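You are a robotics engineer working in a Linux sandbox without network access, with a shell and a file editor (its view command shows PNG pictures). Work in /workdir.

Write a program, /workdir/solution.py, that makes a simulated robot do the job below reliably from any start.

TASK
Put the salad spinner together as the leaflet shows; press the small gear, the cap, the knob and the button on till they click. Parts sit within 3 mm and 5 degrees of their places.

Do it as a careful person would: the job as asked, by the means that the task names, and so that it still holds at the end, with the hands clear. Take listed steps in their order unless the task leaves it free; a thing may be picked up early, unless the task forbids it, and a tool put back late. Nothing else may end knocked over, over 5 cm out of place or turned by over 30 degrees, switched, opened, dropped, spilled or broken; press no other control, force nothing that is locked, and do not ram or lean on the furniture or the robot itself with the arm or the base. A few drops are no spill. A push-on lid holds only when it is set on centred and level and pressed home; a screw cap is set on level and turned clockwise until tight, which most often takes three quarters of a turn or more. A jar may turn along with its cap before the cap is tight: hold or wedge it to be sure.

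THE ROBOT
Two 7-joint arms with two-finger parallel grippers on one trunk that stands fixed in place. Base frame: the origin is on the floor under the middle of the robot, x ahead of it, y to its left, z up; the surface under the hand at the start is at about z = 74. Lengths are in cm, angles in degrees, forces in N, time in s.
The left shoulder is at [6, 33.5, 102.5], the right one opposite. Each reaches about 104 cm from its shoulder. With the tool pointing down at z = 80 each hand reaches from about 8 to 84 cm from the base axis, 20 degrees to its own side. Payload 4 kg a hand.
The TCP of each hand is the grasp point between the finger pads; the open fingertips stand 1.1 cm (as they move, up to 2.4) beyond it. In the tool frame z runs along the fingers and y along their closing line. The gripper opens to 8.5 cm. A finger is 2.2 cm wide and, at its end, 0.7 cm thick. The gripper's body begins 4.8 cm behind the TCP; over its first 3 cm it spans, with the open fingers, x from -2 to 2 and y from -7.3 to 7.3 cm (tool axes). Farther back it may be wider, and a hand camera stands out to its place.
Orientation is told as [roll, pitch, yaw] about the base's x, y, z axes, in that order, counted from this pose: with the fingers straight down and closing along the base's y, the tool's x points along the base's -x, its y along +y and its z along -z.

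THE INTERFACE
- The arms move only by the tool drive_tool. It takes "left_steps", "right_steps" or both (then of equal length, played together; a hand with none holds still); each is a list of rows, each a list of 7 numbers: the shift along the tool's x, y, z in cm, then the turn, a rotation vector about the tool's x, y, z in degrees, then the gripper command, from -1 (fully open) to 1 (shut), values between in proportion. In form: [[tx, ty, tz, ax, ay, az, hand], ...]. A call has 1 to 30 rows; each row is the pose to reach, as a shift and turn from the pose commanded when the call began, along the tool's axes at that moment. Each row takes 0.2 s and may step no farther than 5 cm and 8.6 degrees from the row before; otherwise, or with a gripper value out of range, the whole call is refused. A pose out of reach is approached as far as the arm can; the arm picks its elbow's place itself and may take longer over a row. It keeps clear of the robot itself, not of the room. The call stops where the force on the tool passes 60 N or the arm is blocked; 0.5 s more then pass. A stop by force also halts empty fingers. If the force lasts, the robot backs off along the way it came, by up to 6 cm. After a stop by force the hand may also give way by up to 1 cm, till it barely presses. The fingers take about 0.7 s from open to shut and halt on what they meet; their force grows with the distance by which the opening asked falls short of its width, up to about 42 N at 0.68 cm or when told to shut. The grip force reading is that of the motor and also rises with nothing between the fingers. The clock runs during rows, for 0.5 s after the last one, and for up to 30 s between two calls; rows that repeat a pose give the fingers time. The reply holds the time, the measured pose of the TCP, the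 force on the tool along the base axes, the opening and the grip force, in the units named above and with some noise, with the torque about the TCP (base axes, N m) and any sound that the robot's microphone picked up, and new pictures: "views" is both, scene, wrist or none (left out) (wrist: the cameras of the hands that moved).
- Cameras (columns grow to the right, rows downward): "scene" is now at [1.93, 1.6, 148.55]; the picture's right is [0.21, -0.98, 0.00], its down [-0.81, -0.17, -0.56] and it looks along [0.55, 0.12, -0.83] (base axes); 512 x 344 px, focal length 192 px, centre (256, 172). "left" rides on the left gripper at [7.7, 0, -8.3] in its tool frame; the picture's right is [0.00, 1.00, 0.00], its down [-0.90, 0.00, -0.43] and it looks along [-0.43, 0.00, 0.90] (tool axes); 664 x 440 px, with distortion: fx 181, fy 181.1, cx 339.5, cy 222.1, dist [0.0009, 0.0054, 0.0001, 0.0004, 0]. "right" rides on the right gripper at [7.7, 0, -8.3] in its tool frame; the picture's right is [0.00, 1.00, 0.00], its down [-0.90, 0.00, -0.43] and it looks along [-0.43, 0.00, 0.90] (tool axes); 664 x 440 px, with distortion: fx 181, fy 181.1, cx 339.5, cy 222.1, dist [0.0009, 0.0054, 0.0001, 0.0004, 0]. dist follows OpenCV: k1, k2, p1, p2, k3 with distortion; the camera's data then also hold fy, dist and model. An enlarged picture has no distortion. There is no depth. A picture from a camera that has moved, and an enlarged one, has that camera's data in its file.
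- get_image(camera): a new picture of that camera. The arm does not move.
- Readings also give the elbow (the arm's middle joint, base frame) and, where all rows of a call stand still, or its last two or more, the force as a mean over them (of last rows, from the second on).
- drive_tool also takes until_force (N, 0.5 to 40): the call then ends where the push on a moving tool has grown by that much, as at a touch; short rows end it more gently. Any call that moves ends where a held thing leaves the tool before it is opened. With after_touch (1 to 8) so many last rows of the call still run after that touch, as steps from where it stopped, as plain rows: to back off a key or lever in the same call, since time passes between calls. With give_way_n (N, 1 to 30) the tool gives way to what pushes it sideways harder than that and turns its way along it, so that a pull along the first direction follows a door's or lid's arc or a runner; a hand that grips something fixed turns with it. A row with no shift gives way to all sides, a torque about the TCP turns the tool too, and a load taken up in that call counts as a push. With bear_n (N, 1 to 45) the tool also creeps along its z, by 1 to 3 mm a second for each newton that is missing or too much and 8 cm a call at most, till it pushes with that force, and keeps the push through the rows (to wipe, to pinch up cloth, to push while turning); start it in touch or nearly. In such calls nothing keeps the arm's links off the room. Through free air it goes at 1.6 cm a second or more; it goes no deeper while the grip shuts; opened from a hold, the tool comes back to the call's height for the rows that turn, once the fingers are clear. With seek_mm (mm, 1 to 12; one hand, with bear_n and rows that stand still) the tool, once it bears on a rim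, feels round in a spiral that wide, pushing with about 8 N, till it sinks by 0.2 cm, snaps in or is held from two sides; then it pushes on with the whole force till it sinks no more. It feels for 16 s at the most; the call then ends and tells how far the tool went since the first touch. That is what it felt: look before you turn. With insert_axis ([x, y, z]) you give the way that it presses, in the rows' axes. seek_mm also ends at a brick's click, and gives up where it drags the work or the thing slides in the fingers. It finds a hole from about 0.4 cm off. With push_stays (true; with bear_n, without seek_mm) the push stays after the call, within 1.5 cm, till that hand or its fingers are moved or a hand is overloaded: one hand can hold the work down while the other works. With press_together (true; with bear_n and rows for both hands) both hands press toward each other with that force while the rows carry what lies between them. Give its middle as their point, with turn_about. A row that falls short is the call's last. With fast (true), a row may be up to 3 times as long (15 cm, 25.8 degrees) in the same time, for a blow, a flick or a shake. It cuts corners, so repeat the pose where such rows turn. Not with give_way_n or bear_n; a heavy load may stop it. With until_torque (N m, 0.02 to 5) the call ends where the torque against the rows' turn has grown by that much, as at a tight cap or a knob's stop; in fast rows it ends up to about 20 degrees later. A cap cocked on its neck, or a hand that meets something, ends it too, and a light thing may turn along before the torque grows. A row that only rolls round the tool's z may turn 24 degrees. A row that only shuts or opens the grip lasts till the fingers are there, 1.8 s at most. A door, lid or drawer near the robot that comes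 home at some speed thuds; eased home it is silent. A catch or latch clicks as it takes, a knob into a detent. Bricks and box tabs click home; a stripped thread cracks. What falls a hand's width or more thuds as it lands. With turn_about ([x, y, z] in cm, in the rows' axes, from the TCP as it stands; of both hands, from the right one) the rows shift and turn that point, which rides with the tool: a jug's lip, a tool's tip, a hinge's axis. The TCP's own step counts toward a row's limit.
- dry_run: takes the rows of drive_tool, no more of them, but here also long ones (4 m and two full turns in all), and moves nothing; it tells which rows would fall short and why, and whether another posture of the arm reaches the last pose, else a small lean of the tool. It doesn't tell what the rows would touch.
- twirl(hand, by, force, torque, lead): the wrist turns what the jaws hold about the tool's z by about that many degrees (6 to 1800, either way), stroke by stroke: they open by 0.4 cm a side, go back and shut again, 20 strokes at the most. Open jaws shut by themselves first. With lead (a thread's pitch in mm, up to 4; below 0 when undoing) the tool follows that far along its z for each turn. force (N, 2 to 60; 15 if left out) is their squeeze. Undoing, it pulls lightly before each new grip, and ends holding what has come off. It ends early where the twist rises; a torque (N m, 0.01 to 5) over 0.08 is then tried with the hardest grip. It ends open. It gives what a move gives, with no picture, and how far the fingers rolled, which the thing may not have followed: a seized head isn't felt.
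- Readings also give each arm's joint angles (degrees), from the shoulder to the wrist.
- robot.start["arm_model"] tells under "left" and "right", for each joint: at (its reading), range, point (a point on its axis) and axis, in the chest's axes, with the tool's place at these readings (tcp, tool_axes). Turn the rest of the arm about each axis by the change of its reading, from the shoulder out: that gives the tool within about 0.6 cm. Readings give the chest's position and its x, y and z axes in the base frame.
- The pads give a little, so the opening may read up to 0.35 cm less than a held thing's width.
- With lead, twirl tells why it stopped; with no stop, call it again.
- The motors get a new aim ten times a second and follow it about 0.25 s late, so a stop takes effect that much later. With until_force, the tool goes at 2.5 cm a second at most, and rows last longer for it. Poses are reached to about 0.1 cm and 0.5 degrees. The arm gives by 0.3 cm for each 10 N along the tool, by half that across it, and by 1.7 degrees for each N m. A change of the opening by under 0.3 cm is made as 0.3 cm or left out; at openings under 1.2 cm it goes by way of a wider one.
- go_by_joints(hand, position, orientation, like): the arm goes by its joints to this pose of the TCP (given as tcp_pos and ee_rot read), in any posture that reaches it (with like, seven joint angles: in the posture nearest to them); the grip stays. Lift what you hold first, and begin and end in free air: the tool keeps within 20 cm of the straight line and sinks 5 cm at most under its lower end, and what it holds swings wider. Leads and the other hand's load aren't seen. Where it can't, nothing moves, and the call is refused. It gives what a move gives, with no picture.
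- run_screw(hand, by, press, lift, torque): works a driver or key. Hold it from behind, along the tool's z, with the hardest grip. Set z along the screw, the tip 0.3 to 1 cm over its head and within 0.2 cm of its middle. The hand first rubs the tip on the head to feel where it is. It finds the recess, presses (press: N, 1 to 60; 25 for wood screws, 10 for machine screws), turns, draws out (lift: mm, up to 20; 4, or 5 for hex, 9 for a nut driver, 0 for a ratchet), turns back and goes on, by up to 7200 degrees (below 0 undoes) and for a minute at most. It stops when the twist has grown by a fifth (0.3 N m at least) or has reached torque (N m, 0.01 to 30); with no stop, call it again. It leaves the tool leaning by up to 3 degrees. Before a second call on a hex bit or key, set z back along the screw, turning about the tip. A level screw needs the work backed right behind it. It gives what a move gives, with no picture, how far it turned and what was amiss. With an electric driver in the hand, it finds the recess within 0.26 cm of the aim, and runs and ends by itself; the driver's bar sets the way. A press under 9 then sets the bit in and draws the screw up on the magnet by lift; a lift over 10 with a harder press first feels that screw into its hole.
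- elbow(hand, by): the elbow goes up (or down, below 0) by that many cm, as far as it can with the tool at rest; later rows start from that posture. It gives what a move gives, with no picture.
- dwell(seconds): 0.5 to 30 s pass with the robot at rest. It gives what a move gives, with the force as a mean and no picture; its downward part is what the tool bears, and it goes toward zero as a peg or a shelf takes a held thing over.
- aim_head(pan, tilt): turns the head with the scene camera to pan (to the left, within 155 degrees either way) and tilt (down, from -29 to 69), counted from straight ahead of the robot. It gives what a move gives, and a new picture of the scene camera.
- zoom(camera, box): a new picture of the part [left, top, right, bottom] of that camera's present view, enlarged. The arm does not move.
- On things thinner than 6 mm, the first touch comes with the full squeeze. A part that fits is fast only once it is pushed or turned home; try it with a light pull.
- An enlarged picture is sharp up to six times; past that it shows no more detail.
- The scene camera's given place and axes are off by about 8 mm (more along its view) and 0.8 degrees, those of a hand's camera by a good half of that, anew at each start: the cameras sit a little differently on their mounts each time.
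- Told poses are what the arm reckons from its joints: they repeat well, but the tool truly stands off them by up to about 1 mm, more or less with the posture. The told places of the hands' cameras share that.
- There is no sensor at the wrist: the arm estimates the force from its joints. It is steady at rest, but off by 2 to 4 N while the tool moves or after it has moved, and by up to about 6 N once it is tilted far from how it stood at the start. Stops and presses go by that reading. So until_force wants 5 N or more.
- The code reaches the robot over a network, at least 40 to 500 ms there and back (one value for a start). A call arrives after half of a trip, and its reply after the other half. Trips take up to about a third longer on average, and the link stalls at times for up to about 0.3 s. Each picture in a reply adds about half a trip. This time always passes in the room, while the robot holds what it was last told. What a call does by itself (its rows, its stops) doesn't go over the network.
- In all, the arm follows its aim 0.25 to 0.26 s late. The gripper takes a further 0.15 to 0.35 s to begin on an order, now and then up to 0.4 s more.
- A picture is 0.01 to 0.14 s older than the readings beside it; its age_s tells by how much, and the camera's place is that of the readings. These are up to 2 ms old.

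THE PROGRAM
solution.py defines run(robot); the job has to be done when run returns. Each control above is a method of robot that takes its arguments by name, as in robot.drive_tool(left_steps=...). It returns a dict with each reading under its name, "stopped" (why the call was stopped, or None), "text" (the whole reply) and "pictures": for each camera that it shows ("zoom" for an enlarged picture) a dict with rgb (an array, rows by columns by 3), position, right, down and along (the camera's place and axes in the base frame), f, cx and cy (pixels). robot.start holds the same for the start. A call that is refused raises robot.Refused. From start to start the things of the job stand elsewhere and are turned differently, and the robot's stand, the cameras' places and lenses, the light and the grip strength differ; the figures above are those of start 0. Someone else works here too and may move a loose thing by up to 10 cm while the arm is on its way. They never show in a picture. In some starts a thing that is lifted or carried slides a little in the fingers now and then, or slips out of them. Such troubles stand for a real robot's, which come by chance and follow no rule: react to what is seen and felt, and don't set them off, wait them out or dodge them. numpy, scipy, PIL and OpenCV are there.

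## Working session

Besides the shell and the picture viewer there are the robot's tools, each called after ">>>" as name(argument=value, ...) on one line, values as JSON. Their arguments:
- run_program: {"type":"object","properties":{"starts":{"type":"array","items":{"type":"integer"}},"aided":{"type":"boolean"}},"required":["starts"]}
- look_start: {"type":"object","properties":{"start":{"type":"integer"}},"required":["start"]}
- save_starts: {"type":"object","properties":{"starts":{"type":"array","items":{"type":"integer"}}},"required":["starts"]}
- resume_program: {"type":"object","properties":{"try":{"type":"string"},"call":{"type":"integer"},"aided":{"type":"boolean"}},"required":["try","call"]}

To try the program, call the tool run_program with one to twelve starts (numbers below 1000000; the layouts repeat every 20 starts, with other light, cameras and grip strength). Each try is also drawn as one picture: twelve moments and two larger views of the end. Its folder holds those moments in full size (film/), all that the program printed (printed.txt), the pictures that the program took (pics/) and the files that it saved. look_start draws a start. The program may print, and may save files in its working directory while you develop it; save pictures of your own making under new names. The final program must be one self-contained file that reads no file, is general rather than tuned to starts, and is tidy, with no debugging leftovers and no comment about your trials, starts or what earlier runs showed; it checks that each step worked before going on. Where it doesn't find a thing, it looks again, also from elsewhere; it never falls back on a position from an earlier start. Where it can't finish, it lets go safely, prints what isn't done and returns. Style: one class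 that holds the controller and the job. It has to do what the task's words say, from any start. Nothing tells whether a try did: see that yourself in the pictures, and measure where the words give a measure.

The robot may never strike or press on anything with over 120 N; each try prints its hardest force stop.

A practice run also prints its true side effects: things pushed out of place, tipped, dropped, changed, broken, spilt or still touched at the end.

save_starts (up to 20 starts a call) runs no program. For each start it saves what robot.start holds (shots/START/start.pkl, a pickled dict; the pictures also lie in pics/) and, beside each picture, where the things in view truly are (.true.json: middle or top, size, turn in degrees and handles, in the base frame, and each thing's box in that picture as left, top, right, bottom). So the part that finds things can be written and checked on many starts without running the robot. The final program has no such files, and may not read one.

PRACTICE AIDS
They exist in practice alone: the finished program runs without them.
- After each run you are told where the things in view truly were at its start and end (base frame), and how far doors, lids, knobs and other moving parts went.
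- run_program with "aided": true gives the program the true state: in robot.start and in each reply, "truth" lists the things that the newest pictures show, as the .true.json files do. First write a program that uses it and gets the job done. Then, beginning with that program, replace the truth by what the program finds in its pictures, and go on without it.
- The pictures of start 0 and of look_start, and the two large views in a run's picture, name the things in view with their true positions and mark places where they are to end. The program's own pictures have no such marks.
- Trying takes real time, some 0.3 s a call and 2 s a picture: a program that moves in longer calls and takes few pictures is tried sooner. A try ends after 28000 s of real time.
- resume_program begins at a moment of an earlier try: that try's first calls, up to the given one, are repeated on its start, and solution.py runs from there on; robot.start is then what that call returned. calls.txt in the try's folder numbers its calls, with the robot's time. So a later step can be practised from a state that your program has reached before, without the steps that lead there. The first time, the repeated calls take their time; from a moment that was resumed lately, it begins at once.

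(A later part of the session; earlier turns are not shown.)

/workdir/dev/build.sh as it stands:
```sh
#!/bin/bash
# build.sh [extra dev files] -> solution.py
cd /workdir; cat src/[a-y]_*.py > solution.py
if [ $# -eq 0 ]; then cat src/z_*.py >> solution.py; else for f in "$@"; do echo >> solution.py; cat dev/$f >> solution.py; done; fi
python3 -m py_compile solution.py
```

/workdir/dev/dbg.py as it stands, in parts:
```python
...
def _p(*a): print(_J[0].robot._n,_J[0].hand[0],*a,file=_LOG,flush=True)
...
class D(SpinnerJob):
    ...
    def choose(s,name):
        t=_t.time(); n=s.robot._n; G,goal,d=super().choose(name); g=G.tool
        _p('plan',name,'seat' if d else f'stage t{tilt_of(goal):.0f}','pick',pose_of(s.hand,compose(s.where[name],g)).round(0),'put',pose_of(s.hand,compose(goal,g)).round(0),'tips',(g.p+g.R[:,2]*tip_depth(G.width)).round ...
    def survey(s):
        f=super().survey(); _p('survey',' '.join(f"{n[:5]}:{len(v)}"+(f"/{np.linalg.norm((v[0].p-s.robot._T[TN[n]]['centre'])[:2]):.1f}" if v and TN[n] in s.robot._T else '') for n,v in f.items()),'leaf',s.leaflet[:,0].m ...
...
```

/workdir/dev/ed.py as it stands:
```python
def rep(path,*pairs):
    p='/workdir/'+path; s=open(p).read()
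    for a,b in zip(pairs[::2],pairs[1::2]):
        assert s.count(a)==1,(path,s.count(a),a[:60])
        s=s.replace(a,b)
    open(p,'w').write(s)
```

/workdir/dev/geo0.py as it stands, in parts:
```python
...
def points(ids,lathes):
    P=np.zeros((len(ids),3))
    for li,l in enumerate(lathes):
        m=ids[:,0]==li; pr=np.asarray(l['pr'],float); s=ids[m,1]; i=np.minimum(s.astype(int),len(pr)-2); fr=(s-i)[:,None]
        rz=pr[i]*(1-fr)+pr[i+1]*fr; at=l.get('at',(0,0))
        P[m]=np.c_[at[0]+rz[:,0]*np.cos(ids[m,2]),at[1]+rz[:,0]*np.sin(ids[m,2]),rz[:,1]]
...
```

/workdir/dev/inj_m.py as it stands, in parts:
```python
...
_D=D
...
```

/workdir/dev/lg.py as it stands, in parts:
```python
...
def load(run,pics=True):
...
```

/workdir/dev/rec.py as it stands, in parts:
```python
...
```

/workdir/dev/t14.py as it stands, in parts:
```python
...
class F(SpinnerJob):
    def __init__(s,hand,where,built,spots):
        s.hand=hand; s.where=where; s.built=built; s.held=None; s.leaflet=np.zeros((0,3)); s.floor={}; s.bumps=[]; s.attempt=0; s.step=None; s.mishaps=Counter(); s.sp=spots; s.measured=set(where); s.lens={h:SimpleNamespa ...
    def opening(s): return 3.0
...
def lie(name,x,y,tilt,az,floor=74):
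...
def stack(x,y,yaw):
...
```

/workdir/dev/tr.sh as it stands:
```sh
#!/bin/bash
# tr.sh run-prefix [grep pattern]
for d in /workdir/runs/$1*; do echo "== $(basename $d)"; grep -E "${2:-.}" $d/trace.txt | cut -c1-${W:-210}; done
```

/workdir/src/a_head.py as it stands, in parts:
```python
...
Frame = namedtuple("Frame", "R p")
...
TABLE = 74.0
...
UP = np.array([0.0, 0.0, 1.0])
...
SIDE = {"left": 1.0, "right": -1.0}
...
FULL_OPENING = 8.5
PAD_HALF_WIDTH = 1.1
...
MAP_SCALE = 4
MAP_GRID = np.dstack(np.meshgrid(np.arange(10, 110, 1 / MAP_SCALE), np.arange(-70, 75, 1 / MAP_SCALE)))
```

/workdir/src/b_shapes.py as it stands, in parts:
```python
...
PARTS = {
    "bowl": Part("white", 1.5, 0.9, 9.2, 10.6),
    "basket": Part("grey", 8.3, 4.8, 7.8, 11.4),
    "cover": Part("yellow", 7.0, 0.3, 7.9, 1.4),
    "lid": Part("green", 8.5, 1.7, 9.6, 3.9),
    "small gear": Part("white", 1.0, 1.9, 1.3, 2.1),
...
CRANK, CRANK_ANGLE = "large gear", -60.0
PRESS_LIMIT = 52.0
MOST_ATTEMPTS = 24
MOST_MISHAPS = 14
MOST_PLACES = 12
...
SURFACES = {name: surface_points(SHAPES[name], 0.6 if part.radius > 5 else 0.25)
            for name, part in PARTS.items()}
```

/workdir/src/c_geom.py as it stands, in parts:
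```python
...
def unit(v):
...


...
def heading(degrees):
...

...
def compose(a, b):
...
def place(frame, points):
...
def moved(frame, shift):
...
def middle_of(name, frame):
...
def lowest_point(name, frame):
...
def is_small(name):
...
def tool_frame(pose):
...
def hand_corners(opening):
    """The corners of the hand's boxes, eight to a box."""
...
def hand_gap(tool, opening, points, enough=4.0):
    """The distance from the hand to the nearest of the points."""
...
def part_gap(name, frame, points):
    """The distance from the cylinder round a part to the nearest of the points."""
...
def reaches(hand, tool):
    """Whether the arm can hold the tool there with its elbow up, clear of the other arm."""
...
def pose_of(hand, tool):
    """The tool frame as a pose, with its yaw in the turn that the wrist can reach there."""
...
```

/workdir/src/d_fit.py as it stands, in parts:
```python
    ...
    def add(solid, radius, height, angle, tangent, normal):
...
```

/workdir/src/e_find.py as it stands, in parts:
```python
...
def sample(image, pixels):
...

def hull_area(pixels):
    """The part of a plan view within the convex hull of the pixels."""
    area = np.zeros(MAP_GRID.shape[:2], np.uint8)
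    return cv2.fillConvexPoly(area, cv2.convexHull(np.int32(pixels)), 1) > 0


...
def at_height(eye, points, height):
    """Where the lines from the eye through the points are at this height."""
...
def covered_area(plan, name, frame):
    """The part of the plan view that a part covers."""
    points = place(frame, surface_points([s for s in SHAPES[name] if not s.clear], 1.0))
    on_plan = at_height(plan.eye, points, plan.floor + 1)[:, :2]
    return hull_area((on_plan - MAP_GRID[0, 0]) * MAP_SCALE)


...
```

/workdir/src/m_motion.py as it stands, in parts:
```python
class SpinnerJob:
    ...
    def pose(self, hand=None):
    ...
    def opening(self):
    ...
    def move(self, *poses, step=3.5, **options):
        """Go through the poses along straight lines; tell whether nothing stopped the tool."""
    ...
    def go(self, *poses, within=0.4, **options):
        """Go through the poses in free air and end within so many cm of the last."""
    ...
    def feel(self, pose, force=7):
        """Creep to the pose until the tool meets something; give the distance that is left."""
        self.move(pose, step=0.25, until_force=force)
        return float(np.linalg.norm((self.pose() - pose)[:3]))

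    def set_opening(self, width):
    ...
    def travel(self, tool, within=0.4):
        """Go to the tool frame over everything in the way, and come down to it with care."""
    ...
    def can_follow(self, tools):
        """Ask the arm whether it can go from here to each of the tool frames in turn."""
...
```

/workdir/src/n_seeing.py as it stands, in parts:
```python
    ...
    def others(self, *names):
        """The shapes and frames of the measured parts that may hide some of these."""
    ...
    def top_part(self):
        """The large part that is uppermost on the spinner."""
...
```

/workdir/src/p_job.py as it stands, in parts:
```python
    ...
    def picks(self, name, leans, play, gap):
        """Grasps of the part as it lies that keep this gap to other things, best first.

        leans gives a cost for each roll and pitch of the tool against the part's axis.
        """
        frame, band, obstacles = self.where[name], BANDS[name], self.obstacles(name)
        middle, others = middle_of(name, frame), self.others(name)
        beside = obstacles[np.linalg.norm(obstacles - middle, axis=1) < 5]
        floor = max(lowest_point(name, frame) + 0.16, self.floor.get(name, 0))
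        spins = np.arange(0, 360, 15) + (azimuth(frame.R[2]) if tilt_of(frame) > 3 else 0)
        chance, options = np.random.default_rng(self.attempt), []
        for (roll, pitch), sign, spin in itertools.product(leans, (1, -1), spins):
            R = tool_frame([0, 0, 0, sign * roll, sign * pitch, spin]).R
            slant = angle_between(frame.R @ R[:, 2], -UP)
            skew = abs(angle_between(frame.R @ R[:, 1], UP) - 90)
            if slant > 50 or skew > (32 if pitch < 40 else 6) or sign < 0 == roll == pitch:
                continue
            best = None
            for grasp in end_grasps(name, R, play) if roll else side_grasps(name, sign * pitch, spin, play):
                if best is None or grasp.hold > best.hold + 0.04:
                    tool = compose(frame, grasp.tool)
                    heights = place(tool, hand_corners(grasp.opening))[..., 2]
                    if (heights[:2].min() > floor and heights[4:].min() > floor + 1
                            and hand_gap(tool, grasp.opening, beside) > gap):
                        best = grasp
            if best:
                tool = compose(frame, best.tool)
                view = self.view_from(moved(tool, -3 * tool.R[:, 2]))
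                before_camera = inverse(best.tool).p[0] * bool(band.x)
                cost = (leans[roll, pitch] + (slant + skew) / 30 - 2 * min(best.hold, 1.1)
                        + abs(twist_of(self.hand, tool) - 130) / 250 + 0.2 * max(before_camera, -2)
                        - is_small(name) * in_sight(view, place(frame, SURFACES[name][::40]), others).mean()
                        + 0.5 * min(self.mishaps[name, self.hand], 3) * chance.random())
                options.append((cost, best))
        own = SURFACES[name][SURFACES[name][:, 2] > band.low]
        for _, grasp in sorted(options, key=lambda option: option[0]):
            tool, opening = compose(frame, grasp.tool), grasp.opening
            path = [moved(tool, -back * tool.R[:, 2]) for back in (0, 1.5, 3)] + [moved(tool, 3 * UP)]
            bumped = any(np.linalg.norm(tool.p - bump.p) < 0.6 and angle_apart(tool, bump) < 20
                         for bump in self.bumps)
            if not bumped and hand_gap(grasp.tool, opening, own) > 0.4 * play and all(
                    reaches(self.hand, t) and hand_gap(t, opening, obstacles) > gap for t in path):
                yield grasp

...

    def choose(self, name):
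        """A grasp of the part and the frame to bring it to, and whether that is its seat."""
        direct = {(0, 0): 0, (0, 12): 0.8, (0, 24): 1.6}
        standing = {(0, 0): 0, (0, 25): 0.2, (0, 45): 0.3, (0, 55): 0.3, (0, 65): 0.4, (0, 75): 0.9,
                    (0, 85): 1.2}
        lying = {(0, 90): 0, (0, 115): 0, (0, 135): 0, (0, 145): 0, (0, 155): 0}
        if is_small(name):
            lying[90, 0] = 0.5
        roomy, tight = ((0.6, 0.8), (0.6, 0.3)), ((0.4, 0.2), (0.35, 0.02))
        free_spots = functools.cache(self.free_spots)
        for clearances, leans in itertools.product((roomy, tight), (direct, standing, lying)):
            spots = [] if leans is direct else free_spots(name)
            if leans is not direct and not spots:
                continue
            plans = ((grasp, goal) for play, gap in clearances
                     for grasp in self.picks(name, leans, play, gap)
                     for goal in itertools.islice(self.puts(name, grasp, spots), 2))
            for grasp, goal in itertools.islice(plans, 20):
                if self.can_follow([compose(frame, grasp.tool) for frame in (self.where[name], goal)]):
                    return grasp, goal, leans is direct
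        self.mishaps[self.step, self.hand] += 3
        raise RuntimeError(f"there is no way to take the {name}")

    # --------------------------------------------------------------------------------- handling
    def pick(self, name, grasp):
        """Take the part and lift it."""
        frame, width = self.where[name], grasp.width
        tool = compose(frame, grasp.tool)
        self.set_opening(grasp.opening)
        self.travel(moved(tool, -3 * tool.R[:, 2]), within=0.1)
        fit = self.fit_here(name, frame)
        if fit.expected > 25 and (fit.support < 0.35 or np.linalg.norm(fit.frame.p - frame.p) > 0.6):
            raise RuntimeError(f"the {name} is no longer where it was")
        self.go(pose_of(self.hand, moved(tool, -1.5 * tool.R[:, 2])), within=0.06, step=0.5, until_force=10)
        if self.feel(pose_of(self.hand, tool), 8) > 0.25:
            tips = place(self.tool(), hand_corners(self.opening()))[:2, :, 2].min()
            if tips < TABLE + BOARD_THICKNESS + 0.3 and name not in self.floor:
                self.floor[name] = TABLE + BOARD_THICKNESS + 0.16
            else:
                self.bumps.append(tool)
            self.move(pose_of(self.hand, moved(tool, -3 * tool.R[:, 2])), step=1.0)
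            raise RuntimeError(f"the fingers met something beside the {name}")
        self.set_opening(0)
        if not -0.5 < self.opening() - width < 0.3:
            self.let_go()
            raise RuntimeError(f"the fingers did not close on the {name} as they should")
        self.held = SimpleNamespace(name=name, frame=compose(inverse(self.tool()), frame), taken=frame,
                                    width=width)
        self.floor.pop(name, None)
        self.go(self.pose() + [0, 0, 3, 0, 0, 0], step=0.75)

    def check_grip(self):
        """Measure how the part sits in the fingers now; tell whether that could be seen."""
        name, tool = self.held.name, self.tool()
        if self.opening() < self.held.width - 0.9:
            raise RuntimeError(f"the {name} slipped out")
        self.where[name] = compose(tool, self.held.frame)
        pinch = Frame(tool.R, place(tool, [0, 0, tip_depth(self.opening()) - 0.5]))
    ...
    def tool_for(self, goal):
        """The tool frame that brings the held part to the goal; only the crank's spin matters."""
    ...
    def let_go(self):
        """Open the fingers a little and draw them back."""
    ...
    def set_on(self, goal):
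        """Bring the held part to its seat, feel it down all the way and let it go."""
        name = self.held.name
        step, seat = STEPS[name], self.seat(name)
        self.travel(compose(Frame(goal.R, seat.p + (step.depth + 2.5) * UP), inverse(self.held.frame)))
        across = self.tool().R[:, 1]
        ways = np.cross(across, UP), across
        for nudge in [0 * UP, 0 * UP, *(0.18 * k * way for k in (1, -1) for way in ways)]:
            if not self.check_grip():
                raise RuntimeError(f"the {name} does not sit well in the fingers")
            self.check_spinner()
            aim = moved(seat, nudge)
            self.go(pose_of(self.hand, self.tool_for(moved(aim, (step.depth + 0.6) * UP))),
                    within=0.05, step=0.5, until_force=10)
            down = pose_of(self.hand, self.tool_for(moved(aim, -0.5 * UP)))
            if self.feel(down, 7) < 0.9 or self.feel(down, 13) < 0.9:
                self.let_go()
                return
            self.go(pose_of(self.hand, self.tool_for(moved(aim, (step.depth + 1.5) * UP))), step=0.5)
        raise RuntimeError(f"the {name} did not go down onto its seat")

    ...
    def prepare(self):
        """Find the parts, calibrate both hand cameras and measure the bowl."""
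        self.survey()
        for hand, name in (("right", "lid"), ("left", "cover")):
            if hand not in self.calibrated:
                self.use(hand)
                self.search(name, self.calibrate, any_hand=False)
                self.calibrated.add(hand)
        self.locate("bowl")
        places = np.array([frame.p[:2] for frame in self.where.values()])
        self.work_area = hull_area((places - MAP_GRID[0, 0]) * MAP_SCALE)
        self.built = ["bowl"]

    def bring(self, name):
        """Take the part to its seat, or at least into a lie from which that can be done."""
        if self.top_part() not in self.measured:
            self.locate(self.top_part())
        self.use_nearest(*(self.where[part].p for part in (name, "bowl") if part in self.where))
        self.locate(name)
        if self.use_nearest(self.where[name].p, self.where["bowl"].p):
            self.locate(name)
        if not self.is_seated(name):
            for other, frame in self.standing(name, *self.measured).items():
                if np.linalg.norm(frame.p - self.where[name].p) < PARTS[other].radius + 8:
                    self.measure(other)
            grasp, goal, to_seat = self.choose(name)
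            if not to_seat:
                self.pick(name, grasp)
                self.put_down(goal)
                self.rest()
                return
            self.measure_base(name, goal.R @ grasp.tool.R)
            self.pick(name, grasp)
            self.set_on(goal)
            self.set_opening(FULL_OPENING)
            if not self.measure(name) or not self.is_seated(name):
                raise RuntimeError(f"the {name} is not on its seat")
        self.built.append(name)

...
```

```bash
cd /workdir/dev; cat ed.py; cat > e30.py <<'E'
from ed import rep
rep('/workdir/src/p_job.py',
'''                    if (heights[:2].min() > floor and heights[4:].min() > floor + 1
                            and hand_gap(tool, grasp.opening, beside) > gap):
''','''                    if (heights[:2].min() > floor and heights[4:].min() > floor + 1
                            and hand_gap(tool, grasp.opening, beside) > gap
                            and hand_gap(tool, grasp.width, beside) > 0.02):
''',
'''        beside = obstacles[np.linalg.norm(obstacles - middle, axis=1) < 5]
''','''        beside = obstacles[np.linalg.norm(obstacles - place(frame, [band.x, 0, band.low]), axis=1) < 5]
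''',
'''        middle, others = middle_of(name, frame), self.others(name)
        beside''','''        others = self.others(name)
        beside''',
'''        self.go(self.pose() + [0, 0, 3, 0, 0, 0], step=0.75)

    def check_grip(self):
        """Measure how the part sits in the fingers now; tell whether that could be seen."""
        name, tool = self.held.name, self.tool()
        if self.opening() < self.held.width - 0.9:
            raise RuntimeError(f"the {name} slipped out")
''','''        self.go(self.pose() + [*self.way_out(name), 3, 0, 0, 0], step=0.75)

    def way_out(self, name):
        """The level shift that takes a part on the table out from under the spinner's rim."""
        frame = self.where[name]
        away = (middle_of(name, frame) - self.where["bowl"].p)[:2]
        lack = PARTS["lid"].radius + PARTS[name].radius + 0.8 - np.linalg.norm(away)
        beside = lowest_point(name, frame) < TABLE + 1.5 and np.linalg.norm(away) > 7
        return unit(away) * max(lack, 0) if beside else np.zeros(2)

    def check_load(self):
        if self.held and self.opening() < self.held.width - 0.9:
            raise RuntimeError(f"the {self.held.name} slipped out")

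    def check_grip(self):
        """Measure how the part sits in the fingers now; tell whether that could be seen."""
        self.check_load()
        name, tool = self.held.name, self.tool()
''',
'''            if self.feel(down, 7) < 0.9 or self.feel(down, 13) < 0.9:
                self.let_go()
                return
            self.go(pose_of(self.hand, self.tool_for(moved(aim, (step.depth + 1.5) * UP))), step=0.5)
''','''            left = self.feel(down, 7)
            if left > 0.9:
                left = self.feel(down, 13)
            if 0.2 < left < 0.9:
                self.let_go()
                return
            self.go(pose_of(self.hand, self.tool_for(moved(aim, (step.depth + 1.5) * UP))), step=0.5)
            if left <= 0.2:
                self.measured.discard(self.top_part())
                break
''',
'''    def choose(self, name):
        """A grasp of the part and the frame to bring it to, and whether that is its seat."""
''','''    def choose(self, name):
        """A grasp of the part, the frame to bring it to and whether that is its seat; or None."""
''',
'''                    return grasp, goal, leans is direct
        self.mishaps[self.step, self.hand] += 3
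        raise RuntimeError(f"there is no way to take the {name}")
''','''                    return grasp, goal, leans is direct
        return None

    def strokes(self, name):
        """Strokes of the shut fingers that push the part into the open, best first."""
        frame, obstacles = self.where[name], self.obstacles(name)
        middle, floor = middle_of(name, frame), lowest_point(name, frame)
        near = obstacles[np.linalg.norm(obstacles - middle, axis=1) < 22]
        walls, options = near[near[:, 2] > floor + 0.3], []
        for bearing in range(0, 360, 15) if len(walls) else ():
            way = heading(bearing)
            room = np.linalg.norm((walls - middle - STROKE * way)[:, :2], axis=1).min()
            if all(part_gap(name, moved(frame, k * STROKE * way), walls) > 0 for k in (0.3, 0.6, 1)):
                options += [(abs(roll) / 60 - min(room, 6), bearing, roll, spin)
                            for roll in (0, 20, -20, 35, -35, 48, -48) for spin in (0, 180)]
        for _, bearing, roll, spin in sorted(options):
            way, R = heading(bearing), tool_frame([0, 0, 0, roll, 0, bearing + spin]).R
            behind = ((place(frame, SURFACES[name]) - middle) @ way).min() - PAD_HALF_WIDTH - 0.6
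            start = Frame(R, middle + behind * way)
            height = place(start, hand_corners(0)[:2])[..., 2].min() - floor - 0.3
            start = moved(start, -height / R[2, 2] * R[:, 2])
            end = moved(start, (STROKE + 0.6) * way)
            path = [moved(start, -3 * R[:, 2]), start, moved(start, STROKE / 2 * way), end]
            if (place(start, hand_corners(0))[..., 2].min() > floor + 0.2 and self.can_reach(path, walls)
                    and self.can_follow([start, end])):
                yield start, end

    def can_reach(self, tools, obstacles, opening=0, gap=0.2):
        return all(reaches(self.hand, t) and hand_gap(t, opening, obstacles) > gap for t in tools)
''',
'''            if not bumped and hand_gap(grasp.tool, opening, own) > 0.4 * play and all(
                    reaches(self.hand, t) and hand_gap(t, opening, obstacles) > gap for t in path):
''','''            if (not bumped and hand_gap(grasp.tool, opening, own) > 0.4 * play
                    and self.can_reach(path, obstacles, opening, gap)):
''',
'''    def way_out(self''','''    def free(self, name):
        """Push a part that no grasp can take away from what hems it in."""
        start, end = next(self.strokes(name), (None, None)) if PARTS[name].radius < 5 else (None, None)
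        self.mishaps[self.step, self.hand] += 1 if start else 2
        if start is None:
            raise RuntimeError(f"there is no way to take the {name}")
        back = -3 * start.R[:, 2]
        self.set_opening(0)
        self.travel(moved(start, back), within=0.1)
        if self.feel(pose_of(self.hand, start), 8) < 0.25:
            self.feel(pose_of(self.hand, end), 8)
            self.where[name] = moved(self.where[name], self.tool().p - start.p)
            self.measured.discard(name)
        self.go(pose_of(self.hand, moved(self.tool(), back)), step=1.0)
        self.set_opening(FULL_OPENING)

    def way_out(self''',
'''            grasp, goal, to_seat = self.choose(name)
            if not to_seat:''','''            plan = self.choose(name)
            if plan is None:
                self.free(name)
                return
            grasp, goal, to_seat = plan
            if not to_seat:''')
rep('/workdir/src/m_motion.py','''        self.move(pose, step=0.25, until_force=force)
''','''        self.move(pose, step=0.25, until_force=force)
        self.check_load()
''')
rep('/workdir/src/b_shapes.py','PRESS_LIMIT = 52.0\n','PRESS_LIMIT = 52.0\nSTROKE = 6.0\n')
rep('/workdir/dev/dbg.py','''G,goal,d=super().choose(name); g=G.tool
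''','''P=super().choose(name)
        if P is None: _p('plan',name,'NONE'); return None
        G,goal,d=P; g=G.tool
''','''    def survey(s):''','''    def strokes(s,name):
        for a,b in super().strokes(name):
            _p('stroke',pose_of(s.hand,a).round(1),pose_of(s.hand,b).round(1)); yield a,b
    def survey(s):''')
E
python3 e30.py; cat > t30.py <<'E'
exec(open('t14.py').read().split("if __name__")[0])
def show(W,name,built,hands=SIDE):
  for hand in hands:
    j=F(hand,W,built,[(42,-28),(48,-30),(36,-20),(50,-40),(42,28),(48,30),(36,20),(50,40)]); t=time.time()
    P=j.choose(name)
    if P:
        g,goal,seat=P; T=compose(W[name],g.tool); print(' ',hand,'grasp',g.pitch,round(g.hold,2),pose_of(hand,T).round(0),'out',j.way_out(name).round(1),f'{time.time()-t:.0f}s')
    else:
        s=next(j.strokes(name),None); print(' ',hand,'stroke',s and (pose_of(hand,s[0]).round(1),pose_of(hand,s[1]).round(1)[:3]),f'{time.time()-t:.0f}s')
W=stack(56.8,6.94,-18); del W['large gear']; W['small gear']=lie('small gear',48.2,5.4,100,-90); print('300'); show(W,'small gear',list(W)[:4])
W=stack(55.4,12.7,-37); del W['large gear']; W['small gear']=lie('small gear',53.95,4.75,100,179,84.9); print('302'); show(W,'small gear',list(W)[:4])
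for name in ('knob','cap'):
 for ang in (0,60,120,180):
  for az in (0,45,90):
    W=stack(56.8,6.94,-18); r=8.5 if az==90 else 9.1
    W[name]=lie(name,*(np.array([56.8,6.94])+r*heading(ang)[:2]),90,ang+az); print(name,ang,az); show(W,name,list(W)[:5])
E
timeout 550 python3 t30.py
```

```text
def rep(path,*pairs):
    p='/workdir/'+path; s=open(p).read()
    for a,b in zip(pairs[::2],pairs[1::2]):
        assert s.count(a)==1,(path,s.count(a),a[:60])
        s=s.replace(a,b)
    open(p,'w').write(s)
300Traceback (most recent call last):
  File "/workdir/dev/e30.py", line 2, in <module>
    rep('/workdir/src/p_job.py',
    ~~~^^^^^^^^^^^^^^^^^^^^^^^^^
    '''                    if (heights[:2].min() > floor and heights[4:].min() > floor + 1
    ^^^^^^^^^^^^^^^^^^^^^^^^^^^^^^^^^^^^^^^^^^^^^^^^^^^^^^^^^^^^^^^^^^^^^^^^^^^^^^^^^^^^^^
    ...<117 lines>...
                grasp, goal, to_seat = plan
                ^^^^^^^^^^^^^^^^^^^^^^^^^^^
                if not to_seat:''')
                ^^^^^^^^^^^^^^^^^^^
  File "/workdir/dev/ed.py", line 2, in rep
    p='/workdir/'+path; s=open(p).read()
                          ~~~~^^^
FileNotFoundError: [Errno 2] No such file or directory: '/workdir//workdir/src/p_job.py'
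Traceback (most recent call last):
  File "/workdir/dev/t30.py", line 10, in <module>
    W=stack(56.8,6.94,-18); del W['large gear']; W['small gear']=lie('small gear',48.2,5.4,100,-90); print('300'); show(W,'small gear',list(W)[:4])
                                                                                                                   ~~~~^^^^^^^^^^^^^^^^^^^^^^^^^^^^
  File "/workdir/dev/t30.py", line 5, in show
    P=j.choose(name)
  File "<string>", line 1557, in choose
RuntimeError: there is no way to take the small gear
```

```bash
cd /workdir/dev; sed -i "s#'/workdir/src#'src#; s#'/workdir/dev#'dev#" e30.py; python3 e30.py && timeout 550 python3 t30.py
```

```text
300
  left stroke (array([ 48.4,   2. ,  76.5, -48. ,   0. , 120. ]), array([45.1,  7.7, 76.5])) 1s
  right stroke (array([ 48.4,   2. ,  76.5,  48. ,   0. , -60. ]), array([45.1,  7.7, 76.5])) 1s
302
  left grasp 90 0.87 [ 54.   5.  88. -10.   0.  89.] out [0. 0.] 1s
  right grasp 90 0.87 [ 54.   5.  88.  10.   0. -91.] out [0. 0.] 1s
knob 0 0
  left stroke None 1s
  right stroke None 1s
knob 0 45
  left stroke None 2s
  right stroke None 2s
knob 0 90
  left stroke None 2s
  right stroke None 2s
knob 60 0
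  left grasp 55 1.5 [ 62.  15.  77.   0. -35. 240.] out [1.2 2. ] 1s
  right stroke None 1s
knob 60 45
  left stroke (array([ 58.5,  17.2,  76.5,  48. ,   0. , 165. ]), array([64.9, 15.5, 76.5])) 2s
  right stroke None 2s
knob 60 90
  left stroke (array([ 58. ,  16.8,  76.5,  48. ,   0. , 165. ]), array([64.4, 15.1, 76.5])) 2s
  right stroke None 2s
knob 120 0
  left grasp -45 1.5 [ 52.  16.  77.  -0.  45. 120.] out [-1.2  2. ] 1s
  right stroke None 1s
knob 120 45
  left stroke (array([ 55.4,  17.3,  76.5,  48. ,   0. , 195. ]), array([49. , 15.6, 76.5])) 2s
  right stroke None 2s
knob 120 90
  left stroke (array([ 55.6,  16.8,  76.5,  48. ,   0. , 195. ]), array([49.2, 15.1, 76.5])) 2s
  right stroke None 2s
knob 180 0
  left grasp 55 1.5 [ 47.   7.  77.   0. -35.  -0.] out [-2.3  0. ] 1s
  right grasp 55 1.5 [ 47.   7.  77.   0. -35.   0.] out [-2.3  0. ] 1s
knob 180 45
  left stroke (array([ 47. ,   3.3,  76.5, -48. ,   0. , 105. ]), array([45.3,  9.6, 76.5])) 2s
  right stroke (array([ 47. ,   3.3,  76.5,  48. ,   0. , -75. ]), array([45.3,  9.6, 76.5])) 2s
knob 180 90
  left stroke (array([ 47.7,   3.1,  76.5, -48. ,   0. , 105. ]), array([46. ,  9.5, 76.5])) 2s
  right stroke (array([ 47.7,   3.1,  76.5,  48. ,   0. , -75. ]), array([46. ,  9.5, 76.5])) 2s
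cap 0 0
  left stroke None 1s
  right stroke None 1s
cap 0 45
  left stroke None 1s
  right stroke None 1s
cap 0 90
  left stroke None 1s
  right stroke None 1s
cap 60 0
  left grasp 55 0.6 [ 62.  16.  77.   0. -35. 240.] out [1.2 2.1] 0s
  right stroke None 1s
cap 60 45
  left stroke (array([ 58.9,  17.1,  76.5,  48. ,   0. , 165. ]), array([65.3, 15.4, 76.5])) 1s
  right stroke None 1s
cap 60 90
  left stroke (array([ 58.9,  16.5,  76.5,  48. ,   0. , 165. ]), array([65.3, 14.8, 76.5])) 1s
  right stroke None 1s
cap 120 0
  left grasp -45 0.5 [ 51.  16.  77.  -0.  45. 120.] out [-1.2  2.1] 0s
  right stroke None 1s
cap 120 45
  left stroke (array([ 54.6,  17.1,  76.5,  48. ,   0. , 195. ]), array([48.3, 15.4, 76.5])) 1s
  right stroke None 1s
cap 120 90
  left stroke (array([ 54.8,  16.5,  76.5,  48. ,   0. , 195. ]), array([48.4, 14.8, 76.5])) 1s
  right stroke None 1s
cap 180 0
  left grasp 55 0.6 [ 46.   7.  77.   0. -35.  -0.] out [-2.4  0. ] 0s
  right grasp 55 0.6 [ 46.   7.  77.   0. -35.   0.] out [-2.4  0. ] 0s
cap 180 45
  left stroke (array([ 47. ,   3.7,  76.5, -48. ,   0. , 105. ]), array([45.3, 10.1, 76.5])) 1s
  right stroke (array([ 47. ,   3.7,  76.5,  48. ,   0. , -75. ]), array([45.3, 10.1, 76.5])) 1s
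cap 180 90
  left stroke (array([ 47.5,   4. ,  76.5, -48. ,   0. , 105. ]), array([45.8, 10.4, 76.5])) 1s
  right stroke (array([ 47.5,   4. ,  76.5,  48. ,   0. , -75. ]), array([45.8, 10.4, 76.5])) 1s
```

```bash
cd /workdir/dev; cat > e31.py <<'E'
from ed import rep
rep('src/p_job.py',
'''        walls, options = near[near[:, 2] > floor + 0.3], []
        for bearing in range(0, 360, 15) if len(walls) else ():
            way = heading(bearing)
            room = np.linalg.norm((walls - middle - STROKE * way)[:, :2], axis=1).min()
            if all(part_gap(name, moved(frame, k * STROKE * way), walls) > 0 for k in (0.3, 0.6, 1)):
                options += [(abs(roll) / 60 - min(room, 6), bearing, roll, spin)
                            for roll in (0, 20, -20, 35, -35, 48, -48) for spin in (0, 180)]
''','''        walls, options = near[near[:, 2] > floor + 0.3], []

        def room_at(point):
            return np.linalg.norm((walls - point)[:, :2], axis=1).min(initial=7)

        if PARTS[name].radius > 5 or room_at(middle) > PARTS[name].radius + 3:
            return
        for bearing in range(0, 360, 15):
            shift = STROKE * heading(bearing)
            if (sample(np.float32(self.table), [on_map(middle + 2 * shift)])[0] > 0.5
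                    and all(part_gap(name, moved(frame, k * shift), walls) > 0 for k in (0.3, 0.6, 1))):
                options += [(abs(roll) / 60 - room_at(middle + shift), bearing, roll, spin)
                            for roll in (0, 20, -20, 35, -35, 48, -48) for spin in (0, 180)]
''',
'''        start, end = next(self.strokes(name), (None, None)) if PARTS[name].radius < 5 else (None, None)
        self.mishaps[self.step, self.hand] += 1 if start else 2
''','''        start, end = next(self.strokes(name), (None, None))
        self.mishaps[self.step, self.hand] += 2 if start is None else 0.5
''',
'''        places = np.array([frame.p[:2] for frame in self.where.values()])
        self.work_area = hull_area((places - MAP_GRID[0, 0]) * MAP_SCALE)
''','''        self.work_area = hull_area(on_map([frame.p for frame in self.where.values()]))
''')
rep('src/e_find.py','''def hull_area(pixels):''','''def on_map(points):
    """The pixels of a plan view that lie over the points."""
    return (np.asarray(points)[..., :2] - MAP_GRID[0, 0]) * MAP_SCALE


def hull_area(pixels):''',
'''    on_plan = at_height(plan.eye, points, plan.floor + 1)[:, :2]
    return hull_area((on_plan - MAP_GRID[0, 0]) * MAP_SCALE)
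''','''    return hull_area(on_map(at_height(plan.eye, points, plan.floor + 1)))
''')
rep('dev/t14.py','s.hand=hand;','s.table=np.ones(MAP_GRID.shape[:2],bool); s.hand=hand;')
E
python3 e31.py && timeout 550 python3 t30.py | head -20; ./build.sh rec.py dbg.py inj_m.py
```

```text
300
  left stroke (array([ 48.4,   2. ,  76.5, -48. ,   0. , 120. ]), array([45.1,  7.7, 76.5])) 1s
  right stroke (array([ 48.4,   2. ,  76.5,  48. ,   0. , -60. ]), array([45.1,  7.7, 76.5])) 1s
302
  left grasp 90 0.87 [ 54.   5.  88. -10.   0.  89.] out [0. 0.] 1s
  right grasp 90 0.87 [ 54.   5.  88.  10.   0. -91.] out [0. 0.] 1s
knob 0 0
  left stroke None 1s
  right stroke None 1s
knob 0 45
  left stroke None 2s
  right stroke None 2s
knob 0 90
  left stroke None 2s
  right stroke None 2s
knob 60 0
  left grasp 55 1.5 [ 62.  15.  77.   0. -35. 240.] out [1.2 2. ] 1s
  right stroke None 1s
knob 60 45
  left stroke (array([ 58.5,  17.2,  76.5,  48. ,   0. , 165. ]), array([64.9, 15.5, 76.5])) 2s
```

>>> run_program(starts=[300,302,307], aided=true)

```text
start 300: the program ran to its end; ended at 1424 s after 621 calls; force stops 0; side effects: none; picture: runs/023_start300/film.png
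truly, at the start (base frame, cm): spinner bowl middle [56.9, 6.9, 79.3], turned -91.0 degrees; spinner basket middle [45.2, 40.2, 79.7], turned 58.0 degrees; basket cover middle [65.5, 30.0, 74.7], turned 0.0 degrees; spinner lid middle [64.3, -14.0, 75.9], turned -90.0 degrees; large gear middle [46.5, -28.5, 75.8], turned -119.0 degrees; small gear middle [45.3, -6.9, 75.7], turned 121.0 degrees; gear cap middle [39.1, -8.4, 75.1], turned -161.0 degrees; crank knob middle [42.9, -14.3, 75.7], turned -33.0 degrees; brake button middle [37.3, -29.6, 75.1], turned 107.0 degrees; prep board middle [45.4, -18.3, 74.3], turned -95.0 degrees
truly, at the end (base frame, cm): spinner bowl middle [57.0, 7.0, 79.3], turned -91.0 degrees; spinner basket middle [57.1, 7.1, 80.7], turned -16.0 degrees; basket cover middle [57.1, 7.1, 83.8], turned -57.0 degrees; spinner lid middle [57.0, 7.1, 85.8], turned 144.0 degrees; large gear middle [53.0, 10.0, 86.1], turned 82.0 degrees; small gear middle [57.1, 7.1, 86.0], turned -113.0 degrees; gear cap middle [53.0, 10.1, 87.6], turned 159.0 degrees; crank knob middle [53.4, 12.7, 87.5], turned -59.0 degrees; brake button middle [61.4, 3.8, 86.1], turned 156.0 degrees; checked tea towel middle [76.7, 63.5, 76.4], its own corners [[80.3, 58.5, 74.1], [64.6, 65.3, 74.1], [69.2, 56.8, 74.1], [95.3, 70.0, 74.1]], 17% lying open
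Trying again: injected drop
Trying again: the lid does not sit well in the fingers
While freeing the hand: nothing bears the lid there
Trying again: injected drop
Trying again: injected drop
Trying again: injected drop
The salad spinner is assembled.

start 302: the program ran to its end; ended at 1710 s after 692 calls; force stops 0; side effects: none; picture: runs/023_start302/film.png
truly, at the start (base frame, cm): spinner bowl middle [55.3, 12.8, 79.3], turned -98.0 degrees; spinner basket middle [40.2, 35.7, 79.7], turned -74.0 degrees; basket cover middle [60.5, 39.6, 74.7], turned -180.0 degrees; spinner lid middle [65.7, -17.4, 75.9], turned -94.0 degrees; large gear middle [39.8, -23.4, 75.8], turned 147.0 degrees; small gear middle [40.2, -8.0, 75.7], turned 50.0 degrees; gear cap middle [33.5, -15.2, 75.2], turned -155.0 degrees; crank knob middle [50.9, -2.2, 75.0], turned -146.0 degrees; brake button middle [42.5, -13.8, 75.8], turned -98.0 degrees; prep board middle [40.6, -17.9, 74.3], turned -87.0 degrees
truly, at the end (base frame, cm): spinner bowl middle [55.4, 12.8, 79.3], turned -98.0 degrees; spinner basket middle [55.4, 12.8, 80.7], turned -142.0 degrees; basket cover middle [55.5, 12.8, 83.8], turned 112.0 degrees; spinner lid middle [55.4, 12.8, 85.8], turned -106.0 degrees; large gear middle [54.1, 7.9, 86.1], turned -167.0 degrees; small gear middle [55.4, 12.8, 86.0], turned -155.0 degrees; gear cap middle [54.1, 7.9, 87.6], turned -113.0 degrees; crank knob middle [51.5, 7.3, 87.5], turned -159.0 degrees; brake button middle [56.9, 18.0, 86.1], turned -99.0 degrees; checked tea towel middle [71.7, 63.5, 76.4], its own corners [[75.4, 58.4, 74.1], [59.6, 65.2, 74.1], [64.3, 56.8, 74.1], [90.3, 69.9, 74.1]], 17% lying open
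Trying again: injected drop
Trying again: injected drop
Trying again: the small gear is no longer where it was
Trying again: injected drop
Trying again: injected drop
The salad spinner is assembled.

start 307: the program ran to its end; ended at 1857 s after 748 calls; force stops 0; side effects: none; picture: runs/023_start307/film.png
truly, at the start (base frame, cm): spinner bowl middle [50.8, 10.3, 79.3], turned 175.0 degrees; spinner basket middle [28.4, 25.4, 79.7], turned -109.0 degrees; basket cover middle [51.9, 38.2, 74.7], turned -85.0 degrees; spinner lid middle [50.2, -13.6, 75.9], turned -94.0 degrees; large gear middle [33.6, -24.0, 75.8], turned -14.0 degrees; small gear middle [22.2, -7.9, 75.4], turned -34.0 degrees; gear cap middle [23.7, -24.7, 75.4], turned 104.0 degrees; crank knob middle [35.6, 1.3, 75.0], turned -110.0 degrees; brake button middle [26.1, -1.7, 75.0], turned 179.0 degrees; spinner leaflet middle [72.9, 3.6, 87.3], turned -91.0 degrees; prep board middle [29.5, -16.5, 74.3], turned -90.0 degrees
truly, at the end (base frame, cm): spinner bowl middle [50.9, 10.3, 79.3], turned 175.0 degrees; spinner basket middle [50.8, 10.3, 80.7], turned -136.0 degrees; basket cover middle [50.8, 10.3, 83.8], turned -158.0 degrees; spinner lid middle [50.9, 10.3, 85.8], turned -148.0 degrees; large gear middle [46.6, 7.7, 86.1], turned 151.0 degrees; small gear middle [50.8, 10.3, 86.0], turned 153.0 degrees; gear cap middle [46.6, 7.7, 87.6], turned 177.0 degrees; crank knob middle [44.3, 8.9, 87.5], turned -76.0 degrees; brake button middle [55.6, 13.2, 86.1], turned -146.0 degrees; checked tea towel middle [61.7, 63.5, 76.4], its own corners [[65.4, 58.4, 74.1], [49.6, 65.2, 74.1], [54.3, 56.8, 74.1], [80.3, 69.9, 74.1]], 17% lying open
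Trying again: the cover is no longer where it was
Trying again: injected drop
Trying again: injected drop
Trying again: there is no way to take the small gear
Trying again: injected drop
Trying again: the fingers met something beside the knob
Trying again: injected drop
The salad spinner is assembled.
```

```bash
cd /workdir; W=190 dev/tr.sh 023 'INJECT|MISHAP|stroke|NONE|^[0-9]+ . end '; echo; awk '$1>=160 && $1<=260' runs/023_start300/trace.txt | grep -v "ends\|scan" | cut -c1-190 | tail -32
```

```text
== 023_start300
149 r INJECT lid [55.  -3.6 88.8] spinner [56.8  7.  74. ]
149 r MISHAP RuntimeError: injected drop @ ['bring', 'bring', 'set_on', 'travel'] [16.4, 51.4, -32.4, 54.7, 25.2, 79.7, 24.8]
199 r MISHAP RuntimeError: the lid does not sit well in the fingers @ ['bring', 'bring', 'set_on'] [26.4, 58.5, -26.1, 37.9, 21.5, 87.2, -3.2]
277 r INJECT small gear [47.9 -3.7 87.5] spinner [56.8  7.  74. ]
277 r MISHAP RuntimeError: injected drop @ ['bring', 'bring', 'set_on', 'travel'] [12.0, 40.9, -40.4, 83.7, 27.9, 65.8, 42.0]
353 r INJECT large gear [51.8  3.6 90. ] spinner [56.8  7.1 74. ]
353 r MISHAP RuntimeError: injected drop @ ['bring', 'bring', 'set_on', 'travel'] [28.8, 44.4, -21.0, 63.7, 15.3, 74.3, -88.5]
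522 r INJECT knob [56.2  3.1 89. ] spinner [56.7  7.2 74. ]
522 r MISHAP RuntimeError: injected drop @ ['bring', 'bring', 'set_on', 'travel'] [20.9, 53.7, -39.5, 53.7, 31.0, 81.7, 41.0]
621 r end 1488s robot t 1424.3 {'drive_tool': 1232, 'go_by_joints': 39, 'aim_head': 3, 'zoom': 125, 'dry_run': 16}
== 023_start302
141 r INJECT lid [61.3 -4.6 86.7] spinner [55.3 12.9 73.9]
141 r MISHAP RuntimeError: injected drop @ ['bring', 'bring', 'set_on', 'travel'] [14.6, 49.5, -18.2, 58.4, 14.0, 74.0, -44.8]
223 l INJECT small gear [50.3  5.6 89.7] spinner [55.4 12.7 73.9]
223 l MISHAP RuntimeError: injected drop @ ['bring', 'bring', 'set_on', 'travel'] [4.3, 44.0, -51.7, 79.8, 34.8, 72.6, 51.9]
338 l MISHAP RuntimeError: the small gear is no longer where it was @ ['bring', 'bring', 'pick'] [-12.7, 48.6, -23.6, 84.1, 22.6, 51.9, 27.2]
434 l INJECT large gear [54.1  8.  90.2] spinner [55.5 12.8 73.9]
434 l MISHAP RuntimeError: injected drop @ ['bring', 'bring', 'set_on', 'travel'] [12.2, 39.5, -28.4, 75.1, 19.2, 69.7, -10.5]
557 l INJECT knob [52.7 11.4 90.3] spinner [55.4 12.7 73.9]
557 l MISHAP RuntimeError: injected drop @ ['bring', 'bring', 'set_on', 'travel'] [-4.7, 44.9, -56.4, 80.9, 38.0, 74.2, 81.2]
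692 l end 1754s robot t 1709.8 {'drive_tool': 1463, 'go_by_joints': 51, 'aim_head': 1, 'zoom': 137, 'dry_run': 19}
== 023_start307
101 l MISHAP RuntimeError: the cover is no longer where it was @ ['bring', 'bring', 'pick'] [-25.9, 43.0, -29.5, 101.6, 29.0, 43.0, 26.4]
167 l INJECT lid [50.6  3.5 89. ] spinner [50.8 10.3 74. ]
167 l MISHAP RuntimeError: injected drop @ ['bring', 'bring', 'set_on', 'travel'] [14.9, 46.9, -48.6, 73.0, 34.5, 75.3, 47.6]
231 l INJECT small gear [36.6  1.6 83.5] spinner [50.8 10.3 74. ]
231 l MISHAP RuntimeError: injected drop @ ['bring', 'bring', 'set_on', 'travel'] [20.1, 41.3, -53.8, 103.9, 50.2, 62.4, 53.0]
248 l plan small gear NONE
248 l MISHAP RuntimeError: there is no way to take the small gear @ ['bring', 'bring', 'free'] [-11.3, 41.5, -58.3, 85.7, 35.7, 73.1, 69.9]
391 r INJECT large gear [43.8  1.1 89.3] spinner [50.8 10.3 74. ]
391 r MISHAP RuntimeError: injected drop @ ['bring', 'bring', 'set_on', 'travel'] [9.7, 48.7, -63.8, 82.0, 43.7, 76.5, 87.0]
500 l MISHAP RuntimeError: the fingers met something beside the knob @ ['bring', 'bring', 'pick'] [33.4, 55.9, -20.3, 74.4, 5.1, 73.7, -31.2]
553 r INJECT knob [45.1  6.2 90.6] spinner [50.8 10.3 74. ]
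553 r MISHAP RuntimeError: injected drop @ ['bring', 'bring', 'set_on', 'travel'] [22.0, 46.1, -47.7, 71.5, 33.6, 76.1, 61.1]
748 l end 1777s robot t 1856.3 {'drive_tool': 1469, 'go_by_joints': 62, 'aim_head': 1, 'zoom': 137, 'dry_run': 22}

181 r search_pose lid [59.14 -7.58 79.47] t40.3 y2 sup 0.86 414/452 st0.01 err [-0.16  0.08 -0.05] T40 
181 r fit_large lid [59.14 -7.58 79.47] t40.3 y18 sup 0.82 500/573 st0.01 err [-0.16  0.08 -0.05] T40 
181 r fit_large lid [59.46 -9.56 81.83] t139.5 y168 sup 0.83 167/189 st0.02 err [-0.24  0.59 -0.66] T40 
182 r plan lid seat pick [ 64.  -8.  83.   0.  40. -81.] put [  61.    4.   88.    0.    0. -141.] tips [5.   0.   1.35] p0 h1.50 o1.2 2.5s 1 dry
187 r   base sound True 0.91 309/339 [56.91  7.07 83.14]
187 r fit_large cover [56.91  7.07 83.14] t0.1 y-58 sup 0.93 306/327 st0.00 err [-0.09  0.07  0.04] T0 
187 r   base sound True 0.93 306/327 [56.91  7.07 83.14]
192 r here lid [59.15 -7.56 79.52] t40.4 y18 sup 0.87 346/397 st0.00 err [-0.15  0.09  0.01] T40 d [ 0.05  0.01 -0.03] w 2.41
194 r feel left 0.03 F [2.8, 1.3, 0.5] 
199 r held lid [56.6   7.03 88.32] t0.5 y-40 sup 0.23 76/325 st0.00 err [0.92 6.03 0.17] T4 d [-0.19 -0.17 -0.09] w 1.15
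199 r MISHAP RuntimeError: the lid does not sit well in the fingers @ ['bring', 'bring', 'set_on'] [26.4, 58.5, -26.1, 37.9, 21.5, 87.2, -3.2]
202 r held lid [59.14 -7.82 82.28] t38.0 y18 sup 0.18 59/325 st0.00 err [-4.49  2.69  3.02] T36 d [-0.24 -0.1   0.01] w 1.15
204 r feel left 0.06 F [1.8, 2.1, 3.2] 
208 r STEP lid t 489.0
214 l fit_large lid [58.22 -8.6  73.02] t1.1 y-24 sup 0.11 86/684 st0.00 err [-5.64  3.58 -0.93] T0 
214 l search_pose lid [ 64.13 -12.39  73.92] t1.2 y-0 sup 0.44 247/489 st0.01 err [ 0.26 -0.22 -0.03] T0 
214 l fit_large lid [ 63.94 -12.24  73.93] t0.1 y88 sup 0.73 482/651 st0.01 err [ 0.05 -0.04 -0.02] T0 
214 l fit_large lid [ 63.94 -12.22  77.  ] t179.5 y118 sup 0.77 192/243 st0.02 err [ 0.02 -0.03 -0.85] T0 
221 r fit_large lid [ 63.79 -12.12  73.99] t0.0 y88 sup 0.83 790/924 st0.00 err [-0.11  0.08  0.04] T0 
222 r plan lid seat pick [  64.   -7.   78.   -0.   -0. -107.] put [ 53.  10.  88.   0.   0. -51.] tips [5.   0.   1.35] p0 h1.50 o1.2 1.1s 1 dry
227 r   base sound True 0.90 313/339 [56.88  7.04 83.13]
227 r fit_large cover [56.88  7.04 83.13] t0.1 y-58 sup 0.93 310/326 st0.01 err [-0.12  0.04  0.03] T0 
227 r   base sound True 0.93 310/326 [56.88  7.04 83.13]
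231 r here lid [ 63.81 -12.12  73.97] t0.1 y88 sup 0.90 258/288 st0.00 err [-0.09  0.08  0.02] T0 d [0.01 0.01 0.02] w 2.27
233 r feel left 0.05 F [2.0, 0.2, 1.2] 
238 r held lid [56.87  7.13 88.26] t0.1 y144 sup 0.82 200/243 st0.00 err [-0.14  0.03  0.01] T0 d [ 0.09  0.02 -0.  ] w 1.2
239 r   spinner 0.00/0 [0. 0. 0.]
244 r feel left 0.46 F [0.0, -2.7, 6.7] 
251 r fit_large lid [56.92  7.02 83.83] t0.0 y144 sup 0.86 750/849 st0.01 err [-0.08  0.02 -0.02] T0 
251 r seated? lid [ 0.04 -0.03 -0.05] tilt 0.0
251 r STEP small gear t 589.8
256 r search_pose small gear [45.22 -6.8  74.71] t0.4 y0 sup 0.86 95/109 st0.01 err [-0.08  0.1   0.06] T0 
```

```bash
cd /workdir/dev; cat > inj_u.py <<'E'
_D=D
class D(_D):
    _done=None
    def put_down(s,goal):
        if s._done is None: s._done=set()
        if s.held and is_small(s.held.name) and s.held.name not in s._done and abs(s.held.frame.R[0,2])>0.7:
            s._done.add(s.held.name); b=s.where['bowl'].p; sd=SIDE[s.hand]; k=len(s._done)
            bearing=180-sd*(20+15*k)*(1 if k%2 else -0.3)
            pose=np.array([*(b+11.2*heading(bearing))[:2],77.3,-48*sd,0,bearing-90*sd]); T=tool_frame(pose)
            s.travel(moved(T,-4*T.R[:,2])); s.feel(pose_of(s.hand,T),8)
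            s.set_opening(s.opening()+0.8); s.go(pose_of(s.hand,moved(T,-4*T.R[:,2]))); s.set_opening(0)
            _p('INJECT',s.held.name,bearing)
            raise RuntimeError('injected drop')
        return super().put_down(goal)
E
./build.sh rec.py dbg.py inj_u.py; cd ..; python3 - <<'E'
import glob,json
for s in range(20):
    fs=glob.glob(f'/workdir/shots/{s}/pics/*scene.true.json')
    if fs:
        T=json.load(open(fs[0])); T=T if isinstance(T,list) else T.get('things',T)
        print(s,[(t['name'][-4:],t.get('tilt')) for t in T if t.get('tilt',0)>20])
E
```

```text
0 [(' cap', 26), ('knob', 90)]
1 [('gear', 22), ('knob', 90)]
2 [(' cap', 30), ('knob', 90)]
3 [(' cap', 25), ('knob', 90)]
4 [('gear', 22), (' cap', 180), ('knob', 90)]
5 [('gear', 24), (' cap', 30), ('knob', 90)]
6 [('gear', 23), (' cap', 23), ('knob', 90)]
7 [('gear', 22), ('knob', 90), ('tton', 90)]
8 [('gear', 99), ('knob', 90)]
9 [('knob', 105)]
10 [('gear', 99), ('knob', 111), ('tton', 90)]
11 [('knob', 76), ('tton', 90)]
12 [('gear', 24), ('knob', 90)]
13 []
14 [(' cap', 22), ('knob', 90), ('tton', 90)]
15 [('knob', 90)]
16 [(' cap', 25), ('knob', 90), ('tton', 90)]
17 [(' cap', 26), ('knob', 90)]
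18 [(' cap', 30), ('knob', 90)]
19 [('gear', 23), ('knob', 90)]
```

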